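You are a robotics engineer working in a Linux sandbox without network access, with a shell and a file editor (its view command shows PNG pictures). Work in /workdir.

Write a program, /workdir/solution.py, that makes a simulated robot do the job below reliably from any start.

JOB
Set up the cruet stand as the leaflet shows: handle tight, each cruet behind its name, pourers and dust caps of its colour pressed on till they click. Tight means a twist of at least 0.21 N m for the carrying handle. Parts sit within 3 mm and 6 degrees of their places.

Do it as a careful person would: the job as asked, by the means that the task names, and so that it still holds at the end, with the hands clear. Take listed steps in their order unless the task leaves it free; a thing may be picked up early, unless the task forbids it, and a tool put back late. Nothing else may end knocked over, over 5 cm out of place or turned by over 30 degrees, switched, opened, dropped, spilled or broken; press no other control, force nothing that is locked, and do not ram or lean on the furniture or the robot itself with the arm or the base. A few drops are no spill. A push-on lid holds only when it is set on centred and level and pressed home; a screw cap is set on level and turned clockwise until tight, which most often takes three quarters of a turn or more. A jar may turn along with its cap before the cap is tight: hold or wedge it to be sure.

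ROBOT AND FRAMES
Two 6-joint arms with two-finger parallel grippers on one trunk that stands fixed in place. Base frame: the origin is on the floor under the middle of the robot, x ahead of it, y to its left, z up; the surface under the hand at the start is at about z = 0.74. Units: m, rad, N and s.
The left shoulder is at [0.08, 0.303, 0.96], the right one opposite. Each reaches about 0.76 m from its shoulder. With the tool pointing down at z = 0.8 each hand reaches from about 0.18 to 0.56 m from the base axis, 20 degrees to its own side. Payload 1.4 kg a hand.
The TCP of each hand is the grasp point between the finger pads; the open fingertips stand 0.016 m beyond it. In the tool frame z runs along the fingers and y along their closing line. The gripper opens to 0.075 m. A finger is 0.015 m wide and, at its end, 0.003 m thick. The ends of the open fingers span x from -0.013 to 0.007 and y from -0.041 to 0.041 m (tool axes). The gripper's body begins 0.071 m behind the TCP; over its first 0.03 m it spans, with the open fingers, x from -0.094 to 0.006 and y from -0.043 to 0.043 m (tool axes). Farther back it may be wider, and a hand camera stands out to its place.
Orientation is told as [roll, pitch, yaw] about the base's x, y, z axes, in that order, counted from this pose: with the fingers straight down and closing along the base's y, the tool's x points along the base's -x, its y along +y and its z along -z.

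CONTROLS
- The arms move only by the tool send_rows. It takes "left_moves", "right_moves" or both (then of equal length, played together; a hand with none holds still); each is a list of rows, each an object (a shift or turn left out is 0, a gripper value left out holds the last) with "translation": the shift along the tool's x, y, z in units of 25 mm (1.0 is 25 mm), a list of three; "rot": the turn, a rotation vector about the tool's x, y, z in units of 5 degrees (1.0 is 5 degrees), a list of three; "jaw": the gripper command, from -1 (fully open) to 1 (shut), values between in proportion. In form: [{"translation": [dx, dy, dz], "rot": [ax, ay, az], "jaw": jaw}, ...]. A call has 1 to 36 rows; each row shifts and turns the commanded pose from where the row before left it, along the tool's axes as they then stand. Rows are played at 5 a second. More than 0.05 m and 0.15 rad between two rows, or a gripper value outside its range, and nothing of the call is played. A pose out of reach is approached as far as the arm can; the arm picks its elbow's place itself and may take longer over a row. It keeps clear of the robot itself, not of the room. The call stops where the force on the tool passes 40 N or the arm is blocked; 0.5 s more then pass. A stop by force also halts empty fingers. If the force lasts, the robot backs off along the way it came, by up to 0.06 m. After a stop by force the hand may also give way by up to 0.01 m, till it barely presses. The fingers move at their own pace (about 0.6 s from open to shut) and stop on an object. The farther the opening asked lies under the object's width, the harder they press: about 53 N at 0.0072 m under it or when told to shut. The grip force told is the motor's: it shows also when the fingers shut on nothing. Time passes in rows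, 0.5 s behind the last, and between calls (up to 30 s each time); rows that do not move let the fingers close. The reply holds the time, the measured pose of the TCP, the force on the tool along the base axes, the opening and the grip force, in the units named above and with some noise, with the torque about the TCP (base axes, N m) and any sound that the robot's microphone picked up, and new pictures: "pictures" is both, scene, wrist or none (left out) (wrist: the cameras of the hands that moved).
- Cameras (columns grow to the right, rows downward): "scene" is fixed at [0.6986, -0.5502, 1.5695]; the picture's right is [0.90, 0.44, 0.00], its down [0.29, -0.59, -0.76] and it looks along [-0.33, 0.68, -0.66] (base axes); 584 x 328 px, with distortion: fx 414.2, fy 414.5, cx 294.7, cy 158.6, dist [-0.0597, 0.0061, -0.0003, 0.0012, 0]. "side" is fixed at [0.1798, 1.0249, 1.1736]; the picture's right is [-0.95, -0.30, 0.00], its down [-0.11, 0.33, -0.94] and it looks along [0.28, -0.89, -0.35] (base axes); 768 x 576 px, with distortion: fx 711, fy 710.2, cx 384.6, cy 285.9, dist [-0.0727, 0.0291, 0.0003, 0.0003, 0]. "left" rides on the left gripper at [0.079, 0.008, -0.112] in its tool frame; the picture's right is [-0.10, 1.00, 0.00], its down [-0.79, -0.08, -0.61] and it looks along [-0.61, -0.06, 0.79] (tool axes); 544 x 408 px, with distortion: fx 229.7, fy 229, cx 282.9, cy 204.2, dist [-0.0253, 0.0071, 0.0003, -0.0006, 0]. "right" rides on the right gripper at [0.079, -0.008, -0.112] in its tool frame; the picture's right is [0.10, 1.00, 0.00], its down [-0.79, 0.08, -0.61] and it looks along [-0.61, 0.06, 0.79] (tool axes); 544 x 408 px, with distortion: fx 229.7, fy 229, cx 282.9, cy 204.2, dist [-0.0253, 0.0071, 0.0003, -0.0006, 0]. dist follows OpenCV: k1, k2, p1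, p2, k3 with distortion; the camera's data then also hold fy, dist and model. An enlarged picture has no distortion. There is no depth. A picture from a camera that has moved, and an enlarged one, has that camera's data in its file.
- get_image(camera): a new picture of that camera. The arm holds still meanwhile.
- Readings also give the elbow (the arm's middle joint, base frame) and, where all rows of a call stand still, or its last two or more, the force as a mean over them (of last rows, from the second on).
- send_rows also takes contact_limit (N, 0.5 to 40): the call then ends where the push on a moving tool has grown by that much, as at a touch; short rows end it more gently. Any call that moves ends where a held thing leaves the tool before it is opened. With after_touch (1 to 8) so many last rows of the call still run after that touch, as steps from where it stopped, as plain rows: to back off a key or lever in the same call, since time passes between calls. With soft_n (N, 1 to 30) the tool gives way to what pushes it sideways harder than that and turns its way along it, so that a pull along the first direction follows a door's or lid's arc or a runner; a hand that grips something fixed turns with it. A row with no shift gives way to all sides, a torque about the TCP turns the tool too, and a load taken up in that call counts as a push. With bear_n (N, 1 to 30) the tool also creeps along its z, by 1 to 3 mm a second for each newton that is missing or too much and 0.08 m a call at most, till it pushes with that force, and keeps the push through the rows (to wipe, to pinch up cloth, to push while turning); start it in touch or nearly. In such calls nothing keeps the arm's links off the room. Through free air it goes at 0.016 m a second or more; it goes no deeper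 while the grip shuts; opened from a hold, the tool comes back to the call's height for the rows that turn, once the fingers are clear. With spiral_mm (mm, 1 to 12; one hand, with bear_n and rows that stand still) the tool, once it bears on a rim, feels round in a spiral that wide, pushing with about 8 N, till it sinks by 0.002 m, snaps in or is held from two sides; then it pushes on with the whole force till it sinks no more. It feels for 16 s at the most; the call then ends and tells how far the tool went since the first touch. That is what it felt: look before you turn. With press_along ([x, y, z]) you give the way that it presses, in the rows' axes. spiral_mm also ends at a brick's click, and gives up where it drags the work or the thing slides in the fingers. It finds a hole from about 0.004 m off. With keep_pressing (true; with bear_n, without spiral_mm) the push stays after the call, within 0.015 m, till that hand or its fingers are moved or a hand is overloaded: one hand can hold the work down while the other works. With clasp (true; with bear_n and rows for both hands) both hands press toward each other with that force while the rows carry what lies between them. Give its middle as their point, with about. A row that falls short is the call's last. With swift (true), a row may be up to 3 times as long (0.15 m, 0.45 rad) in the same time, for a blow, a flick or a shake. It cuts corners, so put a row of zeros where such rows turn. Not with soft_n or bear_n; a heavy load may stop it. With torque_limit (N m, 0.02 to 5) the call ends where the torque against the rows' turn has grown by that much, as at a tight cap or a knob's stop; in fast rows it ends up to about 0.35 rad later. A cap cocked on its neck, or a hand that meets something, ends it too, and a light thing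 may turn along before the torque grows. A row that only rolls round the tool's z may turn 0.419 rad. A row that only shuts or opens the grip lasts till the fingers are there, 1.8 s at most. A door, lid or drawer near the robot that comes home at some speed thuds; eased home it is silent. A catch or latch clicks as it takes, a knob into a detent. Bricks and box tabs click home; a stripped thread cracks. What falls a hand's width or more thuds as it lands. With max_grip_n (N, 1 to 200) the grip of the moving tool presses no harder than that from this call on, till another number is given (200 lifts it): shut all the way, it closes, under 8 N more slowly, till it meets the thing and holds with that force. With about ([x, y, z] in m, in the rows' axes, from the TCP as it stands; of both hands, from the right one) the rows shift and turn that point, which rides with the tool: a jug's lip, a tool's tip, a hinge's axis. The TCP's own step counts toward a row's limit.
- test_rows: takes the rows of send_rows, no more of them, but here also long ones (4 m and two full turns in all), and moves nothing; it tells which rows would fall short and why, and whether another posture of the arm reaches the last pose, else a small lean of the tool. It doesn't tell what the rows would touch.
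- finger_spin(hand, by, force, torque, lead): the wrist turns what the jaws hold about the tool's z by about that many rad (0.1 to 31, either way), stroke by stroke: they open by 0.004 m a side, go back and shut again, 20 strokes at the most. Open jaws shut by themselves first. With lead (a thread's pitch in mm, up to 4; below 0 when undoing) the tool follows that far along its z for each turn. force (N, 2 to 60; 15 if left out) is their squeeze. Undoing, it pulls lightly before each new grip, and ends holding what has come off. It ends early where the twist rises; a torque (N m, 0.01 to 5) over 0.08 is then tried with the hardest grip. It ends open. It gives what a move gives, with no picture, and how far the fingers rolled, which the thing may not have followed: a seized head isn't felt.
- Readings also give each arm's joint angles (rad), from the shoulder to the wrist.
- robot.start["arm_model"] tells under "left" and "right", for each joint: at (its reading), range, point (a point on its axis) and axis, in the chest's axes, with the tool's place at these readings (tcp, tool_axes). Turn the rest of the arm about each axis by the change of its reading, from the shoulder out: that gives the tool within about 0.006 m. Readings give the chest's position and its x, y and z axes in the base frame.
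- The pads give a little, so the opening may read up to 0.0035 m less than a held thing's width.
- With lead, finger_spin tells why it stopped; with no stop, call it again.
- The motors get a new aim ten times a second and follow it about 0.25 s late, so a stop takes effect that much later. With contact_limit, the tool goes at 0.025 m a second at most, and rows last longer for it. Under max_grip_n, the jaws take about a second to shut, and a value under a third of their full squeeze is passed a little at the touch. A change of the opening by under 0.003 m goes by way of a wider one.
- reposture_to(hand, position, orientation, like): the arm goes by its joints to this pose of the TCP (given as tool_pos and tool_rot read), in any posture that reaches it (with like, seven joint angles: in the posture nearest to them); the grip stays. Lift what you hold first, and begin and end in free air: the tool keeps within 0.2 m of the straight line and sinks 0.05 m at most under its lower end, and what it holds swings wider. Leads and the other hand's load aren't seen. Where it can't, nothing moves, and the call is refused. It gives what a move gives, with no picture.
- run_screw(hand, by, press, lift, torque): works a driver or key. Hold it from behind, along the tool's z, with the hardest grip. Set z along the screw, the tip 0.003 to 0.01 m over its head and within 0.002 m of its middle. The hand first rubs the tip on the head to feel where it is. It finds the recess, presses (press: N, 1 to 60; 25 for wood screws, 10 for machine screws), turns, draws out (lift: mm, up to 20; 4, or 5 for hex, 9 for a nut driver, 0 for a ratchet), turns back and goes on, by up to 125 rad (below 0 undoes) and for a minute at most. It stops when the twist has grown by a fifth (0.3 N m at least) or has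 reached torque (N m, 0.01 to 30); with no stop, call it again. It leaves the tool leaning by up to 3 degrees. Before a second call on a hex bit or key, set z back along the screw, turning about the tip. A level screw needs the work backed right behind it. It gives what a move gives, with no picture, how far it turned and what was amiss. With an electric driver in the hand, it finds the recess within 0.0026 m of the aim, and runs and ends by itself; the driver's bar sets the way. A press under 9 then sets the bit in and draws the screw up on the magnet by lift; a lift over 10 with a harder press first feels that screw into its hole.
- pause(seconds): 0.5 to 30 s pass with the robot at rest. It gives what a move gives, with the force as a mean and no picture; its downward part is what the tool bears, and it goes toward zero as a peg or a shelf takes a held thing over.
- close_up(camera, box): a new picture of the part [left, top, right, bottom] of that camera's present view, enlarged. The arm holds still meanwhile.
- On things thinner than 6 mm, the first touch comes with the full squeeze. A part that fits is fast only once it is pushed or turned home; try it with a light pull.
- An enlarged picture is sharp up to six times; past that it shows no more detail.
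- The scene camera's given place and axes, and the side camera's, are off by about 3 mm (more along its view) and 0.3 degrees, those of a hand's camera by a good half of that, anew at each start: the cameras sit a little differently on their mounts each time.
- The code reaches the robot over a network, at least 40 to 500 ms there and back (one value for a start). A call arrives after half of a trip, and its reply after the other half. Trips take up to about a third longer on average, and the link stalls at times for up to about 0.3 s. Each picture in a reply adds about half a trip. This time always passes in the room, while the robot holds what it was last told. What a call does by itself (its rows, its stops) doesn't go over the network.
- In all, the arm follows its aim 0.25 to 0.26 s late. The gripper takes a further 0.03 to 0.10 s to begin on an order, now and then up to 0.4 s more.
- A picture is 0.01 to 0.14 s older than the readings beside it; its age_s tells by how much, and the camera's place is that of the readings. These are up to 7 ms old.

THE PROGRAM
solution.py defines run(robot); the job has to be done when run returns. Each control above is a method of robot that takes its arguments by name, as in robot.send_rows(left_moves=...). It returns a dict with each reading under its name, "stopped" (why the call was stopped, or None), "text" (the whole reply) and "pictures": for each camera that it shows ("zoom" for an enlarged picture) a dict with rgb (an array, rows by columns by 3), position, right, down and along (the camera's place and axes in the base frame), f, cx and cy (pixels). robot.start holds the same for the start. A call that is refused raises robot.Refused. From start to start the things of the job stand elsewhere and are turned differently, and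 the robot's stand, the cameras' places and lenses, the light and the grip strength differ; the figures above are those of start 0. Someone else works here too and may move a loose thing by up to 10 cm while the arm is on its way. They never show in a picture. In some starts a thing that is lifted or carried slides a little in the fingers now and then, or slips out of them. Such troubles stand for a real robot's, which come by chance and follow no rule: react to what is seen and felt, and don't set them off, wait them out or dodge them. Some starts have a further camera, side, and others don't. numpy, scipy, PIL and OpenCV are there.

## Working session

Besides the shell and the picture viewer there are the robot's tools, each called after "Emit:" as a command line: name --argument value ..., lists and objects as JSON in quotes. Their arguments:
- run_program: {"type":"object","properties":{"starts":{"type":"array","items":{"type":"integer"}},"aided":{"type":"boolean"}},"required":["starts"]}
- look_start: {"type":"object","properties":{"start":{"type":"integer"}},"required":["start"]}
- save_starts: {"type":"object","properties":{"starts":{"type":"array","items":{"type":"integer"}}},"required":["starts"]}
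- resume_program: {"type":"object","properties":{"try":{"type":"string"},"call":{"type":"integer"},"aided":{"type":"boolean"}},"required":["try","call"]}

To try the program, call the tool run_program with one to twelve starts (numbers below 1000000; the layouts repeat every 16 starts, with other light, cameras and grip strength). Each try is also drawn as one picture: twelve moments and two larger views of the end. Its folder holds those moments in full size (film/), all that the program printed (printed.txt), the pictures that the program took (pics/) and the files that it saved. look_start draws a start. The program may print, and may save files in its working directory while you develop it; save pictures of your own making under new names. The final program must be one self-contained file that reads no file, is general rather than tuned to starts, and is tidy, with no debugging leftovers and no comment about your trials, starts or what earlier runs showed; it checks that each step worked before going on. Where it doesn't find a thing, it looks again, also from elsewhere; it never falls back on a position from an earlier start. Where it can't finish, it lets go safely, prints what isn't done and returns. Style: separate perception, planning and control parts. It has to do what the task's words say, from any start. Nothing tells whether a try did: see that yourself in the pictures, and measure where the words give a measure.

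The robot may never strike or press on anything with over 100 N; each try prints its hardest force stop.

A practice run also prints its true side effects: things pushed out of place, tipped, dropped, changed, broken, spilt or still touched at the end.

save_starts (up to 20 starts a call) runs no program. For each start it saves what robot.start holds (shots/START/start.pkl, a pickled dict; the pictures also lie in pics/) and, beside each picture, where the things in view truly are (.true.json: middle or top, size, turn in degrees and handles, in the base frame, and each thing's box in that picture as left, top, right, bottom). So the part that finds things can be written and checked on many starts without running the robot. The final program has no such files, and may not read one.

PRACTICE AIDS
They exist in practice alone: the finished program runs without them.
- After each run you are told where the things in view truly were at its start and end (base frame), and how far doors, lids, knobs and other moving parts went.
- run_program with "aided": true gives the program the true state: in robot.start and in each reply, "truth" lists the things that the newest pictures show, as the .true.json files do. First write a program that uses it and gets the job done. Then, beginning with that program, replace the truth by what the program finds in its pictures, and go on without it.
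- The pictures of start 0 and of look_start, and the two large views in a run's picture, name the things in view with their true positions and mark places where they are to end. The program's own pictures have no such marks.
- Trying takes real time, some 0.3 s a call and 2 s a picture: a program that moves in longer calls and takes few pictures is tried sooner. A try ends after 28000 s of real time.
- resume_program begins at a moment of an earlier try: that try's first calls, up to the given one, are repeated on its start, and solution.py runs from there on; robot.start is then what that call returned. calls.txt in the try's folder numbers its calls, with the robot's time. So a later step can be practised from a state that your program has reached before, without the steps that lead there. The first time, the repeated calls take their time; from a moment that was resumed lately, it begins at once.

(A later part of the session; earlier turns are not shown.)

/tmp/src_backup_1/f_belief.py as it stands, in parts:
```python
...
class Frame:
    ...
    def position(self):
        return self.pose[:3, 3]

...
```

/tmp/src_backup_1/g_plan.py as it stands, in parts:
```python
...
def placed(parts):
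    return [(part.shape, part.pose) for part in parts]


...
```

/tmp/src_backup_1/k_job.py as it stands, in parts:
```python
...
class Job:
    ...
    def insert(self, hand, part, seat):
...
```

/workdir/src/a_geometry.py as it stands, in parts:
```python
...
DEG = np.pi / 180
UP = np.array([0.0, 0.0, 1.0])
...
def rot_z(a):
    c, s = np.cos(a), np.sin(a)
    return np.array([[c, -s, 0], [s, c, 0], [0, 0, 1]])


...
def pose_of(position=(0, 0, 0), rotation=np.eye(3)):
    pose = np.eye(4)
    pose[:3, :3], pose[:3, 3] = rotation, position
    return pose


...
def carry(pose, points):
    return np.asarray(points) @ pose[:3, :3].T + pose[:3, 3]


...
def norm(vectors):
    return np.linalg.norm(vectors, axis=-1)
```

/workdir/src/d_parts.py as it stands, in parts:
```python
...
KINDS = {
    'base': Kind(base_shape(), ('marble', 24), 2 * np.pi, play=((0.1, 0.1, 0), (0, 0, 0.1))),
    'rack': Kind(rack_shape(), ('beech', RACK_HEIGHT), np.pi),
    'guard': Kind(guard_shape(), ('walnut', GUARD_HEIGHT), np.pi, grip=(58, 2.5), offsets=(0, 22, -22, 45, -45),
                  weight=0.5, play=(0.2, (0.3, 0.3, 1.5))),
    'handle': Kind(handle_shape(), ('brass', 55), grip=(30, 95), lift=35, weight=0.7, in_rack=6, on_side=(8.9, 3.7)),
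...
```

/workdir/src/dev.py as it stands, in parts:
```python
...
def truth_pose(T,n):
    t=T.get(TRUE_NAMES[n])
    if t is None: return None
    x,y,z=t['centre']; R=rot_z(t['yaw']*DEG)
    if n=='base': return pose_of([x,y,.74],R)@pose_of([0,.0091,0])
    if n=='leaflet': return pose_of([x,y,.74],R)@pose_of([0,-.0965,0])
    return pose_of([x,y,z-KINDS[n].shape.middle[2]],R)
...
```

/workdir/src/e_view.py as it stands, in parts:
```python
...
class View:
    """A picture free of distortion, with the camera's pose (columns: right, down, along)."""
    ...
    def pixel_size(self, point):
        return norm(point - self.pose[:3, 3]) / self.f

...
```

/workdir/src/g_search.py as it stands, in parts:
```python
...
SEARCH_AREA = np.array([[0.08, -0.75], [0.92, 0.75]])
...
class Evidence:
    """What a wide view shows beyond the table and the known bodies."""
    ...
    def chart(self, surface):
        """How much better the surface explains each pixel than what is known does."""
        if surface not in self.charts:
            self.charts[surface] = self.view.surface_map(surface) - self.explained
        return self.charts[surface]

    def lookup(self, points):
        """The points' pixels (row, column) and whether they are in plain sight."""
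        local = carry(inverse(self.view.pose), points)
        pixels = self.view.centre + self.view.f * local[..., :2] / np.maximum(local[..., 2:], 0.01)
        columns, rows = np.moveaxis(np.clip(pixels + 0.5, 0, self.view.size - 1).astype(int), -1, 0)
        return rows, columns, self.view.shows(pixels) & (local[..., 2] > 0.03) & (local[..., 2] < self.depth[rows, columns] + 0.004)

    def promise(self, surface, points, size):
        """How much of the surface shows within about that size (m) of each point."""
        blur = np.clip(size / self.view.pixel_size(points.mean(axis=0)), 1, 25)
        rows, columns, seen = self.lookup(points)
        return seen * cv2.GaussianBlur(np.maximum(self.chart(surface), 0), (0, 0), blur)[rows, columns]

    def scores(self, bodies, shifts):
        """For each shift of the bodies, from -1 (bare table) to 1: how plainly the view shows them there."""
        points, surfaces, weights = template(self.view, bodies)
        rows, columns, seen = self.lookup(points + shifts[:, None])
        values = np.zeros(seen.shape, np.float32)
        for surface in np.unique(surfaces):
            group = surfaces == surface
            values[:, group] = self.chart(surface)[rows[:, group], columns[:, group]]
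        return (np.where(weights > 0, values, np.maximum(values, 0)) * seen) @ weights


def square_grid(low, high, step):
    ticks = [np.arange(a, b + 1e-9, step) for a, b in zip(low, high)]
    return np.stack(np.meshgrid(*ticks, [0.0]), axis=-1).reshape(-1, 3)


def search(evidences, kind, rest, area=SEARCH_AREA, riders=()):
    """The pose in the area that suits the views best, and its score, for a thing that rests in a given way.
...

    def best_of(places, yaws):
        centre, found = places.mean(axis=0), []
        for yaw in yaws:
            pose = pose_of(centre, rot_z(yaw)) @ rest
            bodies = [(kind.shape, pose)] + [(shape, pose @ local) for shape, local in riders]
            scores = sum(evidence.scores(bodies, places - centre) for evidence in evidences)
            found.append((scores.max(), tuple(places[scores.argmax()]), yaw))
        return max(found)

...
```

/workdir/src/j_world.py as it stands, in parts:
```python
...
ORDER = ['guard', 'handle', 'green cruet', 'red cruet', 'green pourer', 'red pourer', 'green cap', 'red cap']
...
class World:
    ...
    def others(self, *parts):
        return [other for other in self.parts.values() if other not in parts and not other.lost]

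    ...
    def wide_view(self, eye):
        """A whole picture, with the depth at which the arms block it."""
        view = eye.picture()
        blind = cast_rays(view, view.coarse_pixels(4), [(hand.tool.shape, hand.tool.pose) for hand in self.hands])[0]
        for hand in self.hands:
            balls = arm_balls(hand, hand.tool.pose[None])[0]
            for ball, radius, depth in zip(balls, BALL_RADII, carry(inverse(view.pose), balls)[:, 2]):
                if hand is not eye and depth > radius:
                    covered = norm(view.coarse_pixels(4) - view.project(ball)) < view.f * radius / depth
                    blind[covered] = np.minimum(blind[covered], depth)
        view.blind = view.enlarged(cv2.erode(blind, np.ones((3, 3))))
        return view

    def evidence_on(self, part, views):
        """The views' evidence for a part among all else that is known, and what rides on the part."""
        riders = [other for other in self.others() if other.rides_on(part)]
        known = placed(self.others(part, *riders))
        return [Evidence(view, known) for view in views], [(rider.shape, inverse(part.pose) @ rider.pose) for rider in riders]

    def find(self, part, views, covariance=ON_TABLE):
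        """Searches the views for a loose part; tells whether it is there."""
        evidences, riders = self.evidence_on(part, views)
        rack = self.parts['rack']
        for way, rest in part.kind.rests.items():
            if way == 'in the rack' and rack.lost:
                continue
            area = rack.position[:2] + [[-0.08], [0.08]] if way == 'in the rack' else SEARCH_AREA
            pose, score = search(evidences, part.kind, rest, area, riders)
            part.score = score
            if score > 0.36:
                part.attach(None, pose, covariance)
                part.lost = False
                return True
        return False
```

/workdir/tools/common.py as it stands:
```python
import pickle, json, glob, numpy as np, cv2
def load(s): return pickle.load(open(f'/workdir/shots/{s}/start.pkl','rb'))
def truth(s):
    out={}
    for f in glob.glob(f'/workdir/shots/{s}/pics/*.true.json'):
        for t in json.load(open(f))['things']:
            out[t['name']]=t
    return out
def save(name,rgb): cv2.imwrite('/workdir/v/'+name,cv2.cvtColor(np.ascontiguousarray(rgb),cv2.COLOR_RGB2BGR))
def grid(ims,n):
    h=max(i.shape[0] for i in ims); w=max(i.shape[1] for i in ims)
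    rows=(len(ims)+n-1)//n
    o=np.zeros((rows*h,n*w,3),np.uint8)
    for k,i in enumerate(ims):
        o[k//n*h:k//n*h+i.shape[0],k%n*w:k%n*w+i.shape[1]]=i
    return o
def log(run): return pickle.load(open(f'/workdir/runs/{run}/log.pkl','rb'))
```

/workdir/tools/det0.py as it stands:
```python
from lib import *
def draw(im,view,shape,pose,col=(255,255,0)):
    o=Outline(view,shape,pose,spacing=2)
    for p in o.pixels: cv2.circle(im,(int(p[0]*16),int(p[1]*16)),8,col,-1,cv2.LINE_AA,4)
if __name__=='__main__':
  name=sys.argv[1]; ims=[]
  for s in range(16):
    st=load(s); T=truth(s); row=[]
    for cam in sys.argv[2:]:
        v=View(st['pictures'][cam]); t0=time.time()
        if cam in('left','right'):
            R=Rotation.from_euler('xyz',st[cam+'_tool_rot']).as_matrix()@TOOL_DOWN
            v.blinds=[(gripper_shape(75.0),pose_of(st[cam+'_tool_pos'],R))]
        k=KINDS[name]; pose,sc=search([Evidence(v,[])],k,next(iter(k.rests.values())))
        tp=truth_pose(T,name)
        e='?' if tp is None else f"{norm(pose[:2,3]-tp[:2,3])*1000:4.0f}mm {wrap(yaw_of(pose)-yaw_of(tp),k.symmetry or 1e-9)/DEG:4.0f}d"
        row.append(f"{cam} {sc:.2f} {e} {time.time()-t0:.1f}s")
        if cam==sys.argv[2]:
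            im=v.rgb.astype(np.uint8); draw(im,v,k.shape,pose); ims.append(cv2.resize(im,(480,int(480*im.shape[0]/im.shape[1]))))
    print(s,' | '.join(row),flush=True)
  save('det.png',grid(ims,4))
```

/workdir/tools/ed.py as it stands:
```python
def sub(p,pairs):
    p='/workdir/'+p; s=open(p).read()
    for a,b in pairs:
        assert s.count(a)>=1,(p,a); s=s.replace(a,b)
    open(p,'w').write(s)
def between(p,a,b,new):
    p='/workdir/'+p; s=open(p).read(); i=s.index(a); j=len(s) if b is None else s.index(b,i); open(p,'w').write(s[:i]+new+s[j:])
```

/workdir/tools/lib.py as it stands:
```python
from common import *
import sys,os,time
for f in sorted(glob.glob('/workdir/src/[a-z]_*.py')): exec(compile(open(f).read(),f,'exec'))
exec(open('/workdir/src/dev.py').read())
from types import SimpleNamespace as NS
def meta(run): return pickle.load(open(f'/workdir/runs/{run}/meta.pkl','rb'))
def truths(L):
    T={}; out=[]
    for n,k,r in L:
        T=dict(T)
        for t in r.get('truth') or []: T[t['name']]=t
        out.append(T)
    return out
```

```bash
cd /workdir; for s in 16 17 19 20 21 27 30 31; do echo "== $s"; grep -E "find|base err" runs/010_start$s/dbg.txt | sed -E 's/\[[0-9]+\] +find //; s/score //; s/ \[[^]]*\] err//; s/ +/ /g' | tr '\n' '|' | cut -c1-900; echo; done; python - <<'E'
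import sys; sys.path.insert(0,'tools')
from common import *
L=log('010_start16'); d={}
for n,k,r in L[1:]: d.setdefault(n,[]).append(r['real'][1]-r['real'][0])
print({n:(len(v),round(sum(v),1)) for n,v in d.items()},L[-1][2]['real'][1]-L[1][2]['real'][0])
for s in (16,17,19,20,21,27,30,31):
    L=log(f'010_start{s}'); print(s,round(L[1][2]['real'][0]%10000),round(L[-1][2]['real'][1]%10000),end=' | ')
E
```

```text
== 16
leaflet True 4 1.40 None None 3.6s|other leaflet True 4 0.68 None None 5.4s|leaflet True 8 1.58 [ 0.12 -4.7 0. ] 1.7 15.6s|other leaflet True 8 0.97 [151.54 523.93 -2.49] 26.7 10.0s|rack True 8 2.37 [-5.14 -0.66 0. ] 0.7 20.8s|guard True 8 2.75 [-2.06 0.93 0. ] 0.3 25.0s|handle True 8 1.24 [-1.09 2.61 0. ] 0.0 0.8s|green cruet True 8 2.43 [-2.56 0.04 0. ] -0.0 2.4s|red cruet True 8 4.40 [-0.48 1.38 0. ] -0.0 0.9s|green pourer True 8 1.20 [ 0.07 -1.3 0.2 ] 0.0 0.5s|red pourer True 8 0.75 [-0.79 -0.63 0.2 ] 0.0 0.4s|green cap True 8 2.82 [-2. 0. 0.] 0.0 0.6s|red cap True 8 2.43 [-2.5 0.5 0. ] 0.0 0.6s|[25] base err [-0.6 0.09 -0. ]|

== 17
leaflet True 4 1.40 None None 5.2s|other leaflet True 4 0.75 None None 3.1s|leaflet True 8 1.99 [-0.3 -1.79 0. ] -2.7 13.7s|other leaflet True 8 0.79 [ -69.78 -568.73 -2.49] -1.0 10.5s|rack True 8 2.35 [-1.37 -5.53 0. ] 0.0 17.4s|guard True 8 3.09 [-0.66 -3.71 0. ] -2.0 21.3s|handle True 8 1.06 [-1.78 -5.87 0. ] -0.0 0.7s|green cruet True 8 4.59 [-0.98 -2.71 0. ] 0.0 1.1s|red cruet True 8 4.24 [-1.65 -3.96 0. ] -0.0 2.3s|green pourer True 8 0.99 [-2.01 -4.98 0.2 ] -0.0 1.0s|red pourer True 8 0.80 [-1.9 -3.65 0.2 ] -0.0 0.8s|green cap True 8 2.78 [-3. -3.5 0. ] -0.0 0.6s|red cap True 8 2.69 [-2. -4. 0.] -0.0 1.4s|[25] base err [-2.39 -2.59 0. ]|

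== 19
leaflet True 4 1.24 [ 4.06 -0.16 0. ] 0.3 2.3s|other leaflet True 4 0.85 [134.76 801.01 -2.49] 2.0 4.7s|leaflet True 8 2.30 [4.06 5.25 0. ] 0.3 4.4s|other leaflet True 8 1.33 [118.57 814.52 -2.49] 3.7 5.7s|rack True 8 3.83 [ 0.5 -1.85 0. ] 1.0 4.0s|guard True 8 3.53 [ 0.09 -3.32 0. ] -0.0 19.4s|handle True 8 2.37 [ 0.32 -4.54 0. ] -0.0 1.1s|green cruet True 8 2.01 [ 2.86 -0.21 0. ] -0.0 3.3s|red cruet True 8 3.64 [ 1.77 -2.71 0. ] 0.0 4.4s|green pourer True 8 1.94 [ 0.6 -3.49 0.2 ] -0.0 2.7s|red pourer True 8 1.80 [ 0.82 -4.24 0.2 ] -0.0 2.1s|green cap True 8 4.32 [ 0. -2.5 0. ] 0.0 3.4s|red cap True 8 2.22 [-0.5 -3. 0. ] -0.0 5.3s|[25] base err [ 0.49 -2.29 0. ]|

== 20
leaflet True 4 1.53 [ 2.13 -6.04 0. ] 2.0 7.1s|other leaflet True 4 1.22 [ -78.21 -722.36 -2.49] 0.3 5.1s|leaflet True 8 1.93 [ 2.13 -6.04 0. ] 2.0 7.4s|other leaflet True 8 1.32 [ -66.92 -722.38 -2.49] 3.7 4.9s|rack True 8 3.59 [-3.17 -1.05 0. ] 0.7 6.3s|guard True 8 1.91 [-2.9 -1.96 0. ] -0.0 43.7s|handle True 8 2.14 [-2.97 -1.93 0. ] -0.0 1.6s|green cruet True 8 4.57 [-3.24 -1.3 0. ] -0.0 2.3s|red cruet True 8 4.53 [-1.49 -0.3 0. ] 0.0 3.4s|green pourer True 8 1.77 [-2.35 -1.95 0.2 ] -0.0 2.5s|red pourer True 8 2.15 [-3.81 -0.7 0.2 ] -0.0 1.7s|green cap True 8 4.43 [-3.5 -0.5 0. ] 0.0 2.6s|red cap True 8 2.82 [-3. -1. 0.] -0.0 3.5s|[25] base err [-2.51 0.08 -0. ]|

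== 21
leaflet True 4 1.41 None None 6.3s|other leaflet True 4 0.46 None None 6.4s|leaflet True 8 1.26 [3.16 0.81 0. ] -2.3 8.7s|other leaflet True 8 0.97 [ -70.52 -709.13 -2.49] 4.3 7.2s|rack True 8 3.41 [-2.88 -0.95 0. ] 1.7 23.2s|guard True 8 3.08 [-1.76 -0.37 0. ] 1.0 36.3s|handle True 8 1.28 [-1.49 -2.37 0. ] -0.0 1.6s|green cruet True 8 3.37 [-0.73 -2.46 0. ] -0.0 2.3s|red cruet True 8 3.14 [-0.4 -4.45 0. ] -0.0 4.0s|green pourer True 8 1.40 [-1.06 -4.05 0.2 ] -0.0 1.6s|red pourer True 8 1.56 [-2.02 -2.6 0.2 ] -0.0 1.1s|green cap True 8 4.73 [-1.5 -2.5 0. ] -0.0 1.6s|red cap True 8 4.27 [-1.5 -3. 0. ] 0.0 1.5s|[26] base err [-1.95 -2.12 0. ]|

== 27
leaflet True 4 1.19 [10.31 -4.11 0. ] 1.3 7.3s|other leaflet True 4 0.99 [ -31.73 -592.08 -2.49] 43.0 4.8s|leaflet True 8 2.19 [ 4.9 -4.11 0. ] 1.3 6.2s|other leaflet True 8 1.07 [ -69.83 -496.73 -2.49] 4.7 2.6s|rack True 8 3.74 [ 1.8 -4.14 0. ] 1.0 6.1s|guard True 8 3.05 [-0.4 -1.67 0. ] 0.3 14.1s|handle True 8 2.21 [ 0.58 -4.29 0. ] -0.0 1.2s|green cruet True 8 3.48 [ 0.51 -0.87 0. ] 0.0 1.8s|red cruet True 8 1.52 [0.26 0.97 0. ] 0.0 5.3s|green pourer True 8 1.75 [-0.03 -0.67 0.2 ] -0.0 3.7s|red pourer True 8 2.09 [ 0.31 -0.95 0.2 ] -0.0 3.1s|green cap True 8 3.00 [-0.5 -1. 0. ] -0.0 3.5s|red cap True 8 3.10 [ 0.5 -0.5 0. ] 0.0 3.3s|[24] base err [-0.32 0.26 -0. ]|

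== 30
leaflet True 3 1.06 [374.7 379.26 0. ] 3.3 3.7s|other leaflet True 3 0.66 [-57.61 56.6 -2.49] 0.0 1.2s|leaflet True 7 1.62 [ 10.6 -21.77 0. ] -2.0 15.5s|other leaflet True 7 0.78 [-442.06 -327.27 -2.49] -3.7 10.1s|rack True 7 2.71 [ 2.06 -7.43 0. ] 0.3 18.7s|guard True 7 2.46 [ 3.85 -4.71 0. ] 0.0 26.7s|handle True 7 1.11 [ 5.48 -5.08 0. ] -0.0 0.7s|green cruet True 7 3.96 [ 5.86 -3.8 0. ] 0.0 1.4s|red cruet True 7 2.90 [ 4.94 -6.54 0. ] -0.0 1.4s|green pourer True 7 1.57 [ 4.34 -5.15 0.2 ] -0.0 0.5s|red pourer True 7 1.39 [ 4.79 -6.78 0.2 ] -0.0 0.4s|green cap True 7 3.20 [ 4.5 -3.5 0. ] -0.0 0.5s|red cap True 7 2.35 [ 4. -5.5 0. ] -0.0 1.9s|[24] base err [ 4.56 -3.86 -0. ]|

== 31
leaflet True 4 1.22 None None 3.0s|other leaflet True 4 0.68 None None 3.5s|leaflet True 8 2.14 [11.15 -5.69 0. ] -0.3 11.8s|other leaflet True 8 1.22 [ -34.12 -552.61 -2.49] 11.3 13.0s|rack True 8 3.18 [ 8.12 -1.6 0. ] -1.7 12.9s|guard True 8 2.76 [ 6.54 -3.31 0. ] 1.0 27.3s|handle True 8 1.34 [ 5.51 -2.48 0. ] 0.0 0.8s|green cruet True 8 3.93 [ 4.35 -2.13 0. ] -0.0 1.3s|red cruet True 8 3.36 [ 3.85 -2.29 0. ] -0.0 2.1s|green pourer True 8 1.70 [ 6.02 -3.23 0.2 ] 0.0 1.1s|red pourer True 8 1.20 [ 6.74 -4.9 0.2 ] 0.0 1.0s|green cap True 8 2.12 [ 6. -2.5 0. ] -0.0 1.2s|red cap True 8 2.06 [ 6. -3. 0.] 0.0 2.4s|[24] base err [ 4.96 -2.29 -0. ]|

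{'close_up': (10, 20.2), 'send_rows': (7, 20.3), 'get_image': (8, 12.7)} 95.8739926815033
16 6069 6165 | 17 6071 6168 | 19 6034 6122 | 20 6036 6141 | 21 6036 6139 | 27 6034 6130 | 30 6070 6165 | 31 6069 6164 | 
```

```bash
cd /workdir && python - <<'E'
import sys; sys.path.insert(0,'tools')
from ed import *
between('src/g_search.py',"    def promise(","    def scores(",'''    def promise(self, surface, points, size):
        """How much a patch of the surface of about that size (m) stands out at each point."""
        blur = np.clip(size / self.view.pixel_size(points.mean(axis=0)), 1, 20)
        near, far = (cv2.GaussianBlur(np.maximum(self.chart(surface), 0), (0, 0), k * blur) for k in (1, 3))
        rows, columns, seen = self.lookup(points)
        return seen * np.maximum(near - 0.8 * far, 0)[rows, columns]

''')
between('src/g_search.py',"    def best_of(",None,'''    def best_of(places, yaws, chosen):
        centre, found = places.mean(axis=0), []
        for yaw in yaws:
            pose = pose_of(centre, rot_z(yaw)) @ rest
            bodies = [(kind.shape, pose)] + [(shape, pose @ local) for shape, local in riders]
            scores = sum(evidences[index].scores(bodies, places - centre) for index in chosen)
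            found.append((scores.max(), tuple(places[scores.argmax()]), yaw))
        return max(found)

    places = square_grid(*area, step)
    promises = np.array([evidence.promise(kind.key, places + UP * carry(rest, kind.mark)[2], 2 * step) for evidence in evidences])
    promise = promises.sum(axis=0)
    cells = np.unique(np.floor(places / max(0.12, 8 * step)), axis=0, return_inverse=True)[1].ravel()
    likely = promise >= 0.15 * promise.max()
    rough = []
    for cell in sorted(np.unique(cells[likely]), key=lambda cell: promise[cells == cell].max())[-20:]:
        within = likely & (cells == cell)
        rough.append(best_of(places[within], yaws, np.argsort(promises[:, within].max(axis=1))[-3:]))
    best = (-np.inf, (0, 0, 0), 0)
    for found in sorted(rough)[-4:]:
        for share in (1 / 2, 1 / 6):
            _, place, yaw = found
            turns = yaw + np.arange(-2, 3) * share * 10 * DEG if len(yaws) > 1 else yaws
            found = best_of(square_grid((-3, -3), (3, 3), 1) * share * step + place, turns, range(len(evidences)))
        best = max(best, found)
    return pose_of(best[1], rot_z(best[2])) @ rest, best[0]
''')
sub('src/j_world.py',[("cv2.erode(blind, np.ones((3, 3)))","cv2.erode(np.minimum(blind, 9), np.ones((3, 3)))")])
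E
cat > tools/det1.py <<'E'
from det0 import *
def unpack(d):
    v=View(dict(rgb=d['rgb'],f=d['f'],cx=d['centre'][0],cy=d['centre'][1],position=d['pose'][:3,3],right=d['pose'][:3,0],down=d['pose'][:3,1],along=d['pose'][:3,2]))
    v.cast=d['cast']; v.blind=d['blind'].astype(np.float32); return v
def survey(s): 
    d=pickle.load(open(f'/workdir/runs/010_start{s}/survey.pkl','rb')); return d,[unpack(x) for x in d['views']]
class Fake:
    def __init__(s,n): s.start=load(n)
if __name__=='__main__':
  for s in map(int,sys.argv[1:]):
    d,V=survey(s); W=World(Fake(s%16)); b=W.parts['base']; b.local=d['base']; b.lost=False; row=[]; ims=[]; t0=time.time()
    for n in ['leaflet','other leaflet']: W.find(W.parts[n],V[:d['first']])
    first=[W.parts[n].pose for n in ('leaflet','other leaflet')]
    for n in ['leaflet','other leaflet','rack',*ORDER]:
        p=W.parts[n]; W.find(p,V); tp=truth_pose(d['truth'],n)
        if 'leaf' not in n and norm(p.position-tp[:3,3])>.012: print('  WRONG',n)
    t1=time.time()-t0
    ev=[Evidence(v,placed(W.others())) for v in V]
    for n in ['rack',*ORDER]:
        p=W.parts[n]; k=p.kind; e,_=W.evidence_on(p,V); own=[x.scores([(k.shape,p.pose)],np.zeros((1,3)))[0] for x in e]
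        f=[search(ev,k,r,SEARCH_AREA if w!='in the rack' else W.parts['rack'].position[:2]+[[-.08],[.08]]) for w,r in k.rests.items()]
        fb=max(f,key=lambda x:x[1]); fo=[x.scores([(k.shape,fb[0])],np.zeros((1,3)))[0] for x in ev]
        print(s,f'{n:13s}',' '.join(f'{x:5.2f}' for x in own),'| false',' '.join(f'{x[1]:.2f}' for x in f),fb[0][:2,3],' '.join(f'{x:5.2f}' for x in fo),flush=True)
    print('time',t1)
    for v in V:
        im=v.rgb.astype(np.uint8); im[v.blind<5]//=2
        for p in W.others(): draw(im,v,p.shape,p.pose)
        for p in first: draw(im,v,KINDS['leaflet'].shape,p,(255,0,255))
        ims.append(cv2.resize(im,(480,int(480*im.shape[0]/im.shape[1]))))
    save(f'det{s}.png',grid(ims,4))
E
cd tools; (python det1.py 30 > /tmp/a30.txt &  python det1.py 16 > /tmp/a16.txt; wait); cat /tmp/a30.txt /tmp/a16.txt; python -c "
from common import *
save('det.png',np.vstack([cv2.imread(f'/workdir/v/det{s}.png')[:,:,::-1] for s in (30,16)]))"
```

```text
30 rack           0.55  0.42  0.61  0.56  0.17  0.10  0.00 | false 0.45 [0.26 0.09]  0.01  0.10  0.06  0.14  0.00  0.00  0.13
30 guard          0.53  0.62  0.60  0.63  0.00 -0.00  0.07 | false 0.86 [0.48 0.28]  0.27  0.27  0.19  0.00  0.07 -0.03  0.05
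30 handle         0.19  0.34  0.50  0.08  0.00  0.00  0.00 | false -0.90 0.66 0.66 [0.72 0.54]  0.00  0.20  0.06  0.00  0.06  0.17  0.14
30 green cruet    0.71  0.37  0.70  0.73  0.66  0.40  0.39 | false 0.07 0.28 [0.69 0.7 ]  0.00  0.00 -0.01  0.00  0.08  0.10  0.12
30 red cruet      0.74  0.70  0.56  0.34  0.20  0.24  0.13 | false 0.34 0.40 [0.64 0.58]  0.00  0.07  0.23  0.00  0.07 -0.02  0.04
30 green pourer   0.28  0.31  0.42  0.22  0.38 -0.04  0.00 | false -0.26 0.43 [ 0.17 -0.3 ]  0.00  0.20  0.00  0.22  0.00  0.00  0.00
30 red pourer     0.27  0.32  0.33  0.32  0.33 -0.03 -0.13 | false -1.05 0.39 [0.55 0.59]  0.00  0.23  0.10  0.00  0.04  0.00  0.02
30 green cap      0.65  0.73  0.63  0.73  0.00  0.00  0.45 | false 0.75 0.81 [ 0.18 -0.3 ]  0.00  0.38  0.00  0.42  0.00  0.00  0.00
30 red cap        0.55  0.60  0.66  0.60 -0.01 -0.03 -0.03 | false 0.22 0.27 [ 0.14 -0.27]  0.00  0.13  0.00  0.14  0.00  0.00  0.00
time 14.751510620117188
16 rack           0.43  0.59  0.40  0.17  0.54  0.00  0.00  0.00 | false 1.44 [ 0.52 -0.67]  0.00  0.37  0.46  0.13  0.48  0.00  0.00  0.00
16 guard          0.41  0.54  0.51  0.40  0.58  0.00  0.36  0.01 | false 0.97 [0.21 0.11]  0.26  0.26  0.23  0.18 -0.01  0.00  0.03  0.00
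16 handle         0.39  0.44  0.00  0.00  0.37  0.00  0.00  0.00 | false -1.01 0.35 1.62 [ 0.44 -0.45]  0.00  0.42  0.44  0.31  0.42  0.00  0.00  0.00
16 green cruet    0.65  0.25  0.69  0.20  0.08  0.00  0.41  0.09 | false 0.11 0.44 [ 0.37 -0.41]  0.00  0.14  0.10  0.05  0.08  0.00  0.00  0.00
16 red cruet      0.64  0.67  0.70  0.61  0.50  0.06  0.54  0.68 | false 0.25 0.52 [0.86 0.66] -0.05  0.00  0.15  0.00  0.18  0.08 -0.01  0.12
16 green pourer   0.10  0.41  0.39  0.00  0.30  0.00  0.00  0.00 | false -0.45 1.08 [ 0.37 -0.5 ]  0.00  0.22  0.33  0.26  0.26  0.00  0.00  0.00
16 red pourer     0.17  0.28  0.22  0.00  0.10  0.00  0.00  0.00 | false -0.41 0.76 [0.86 0.56]  0.01  0.00  0.17  0.00  0.21  0.13  0.00  0.23
16 green cap      0.38  0.70  0.65  0.45  0.64  0.00  0.00  0.00 | false 1.60 1.55 [ 0.38 -0.34]  0.00  0.33  0.38  0.44  0.45  0.00  0.00  0.00
16 red cap        0.00  0.63  0.63  0.53  0.63  0.00  0.00  0.00 | false 0.44 0.48 [ 0.5  -0.34]  0.00  0.10  0.13  0.12  0.13  0.00  0.00  0.00
time 15.662404775619507
```

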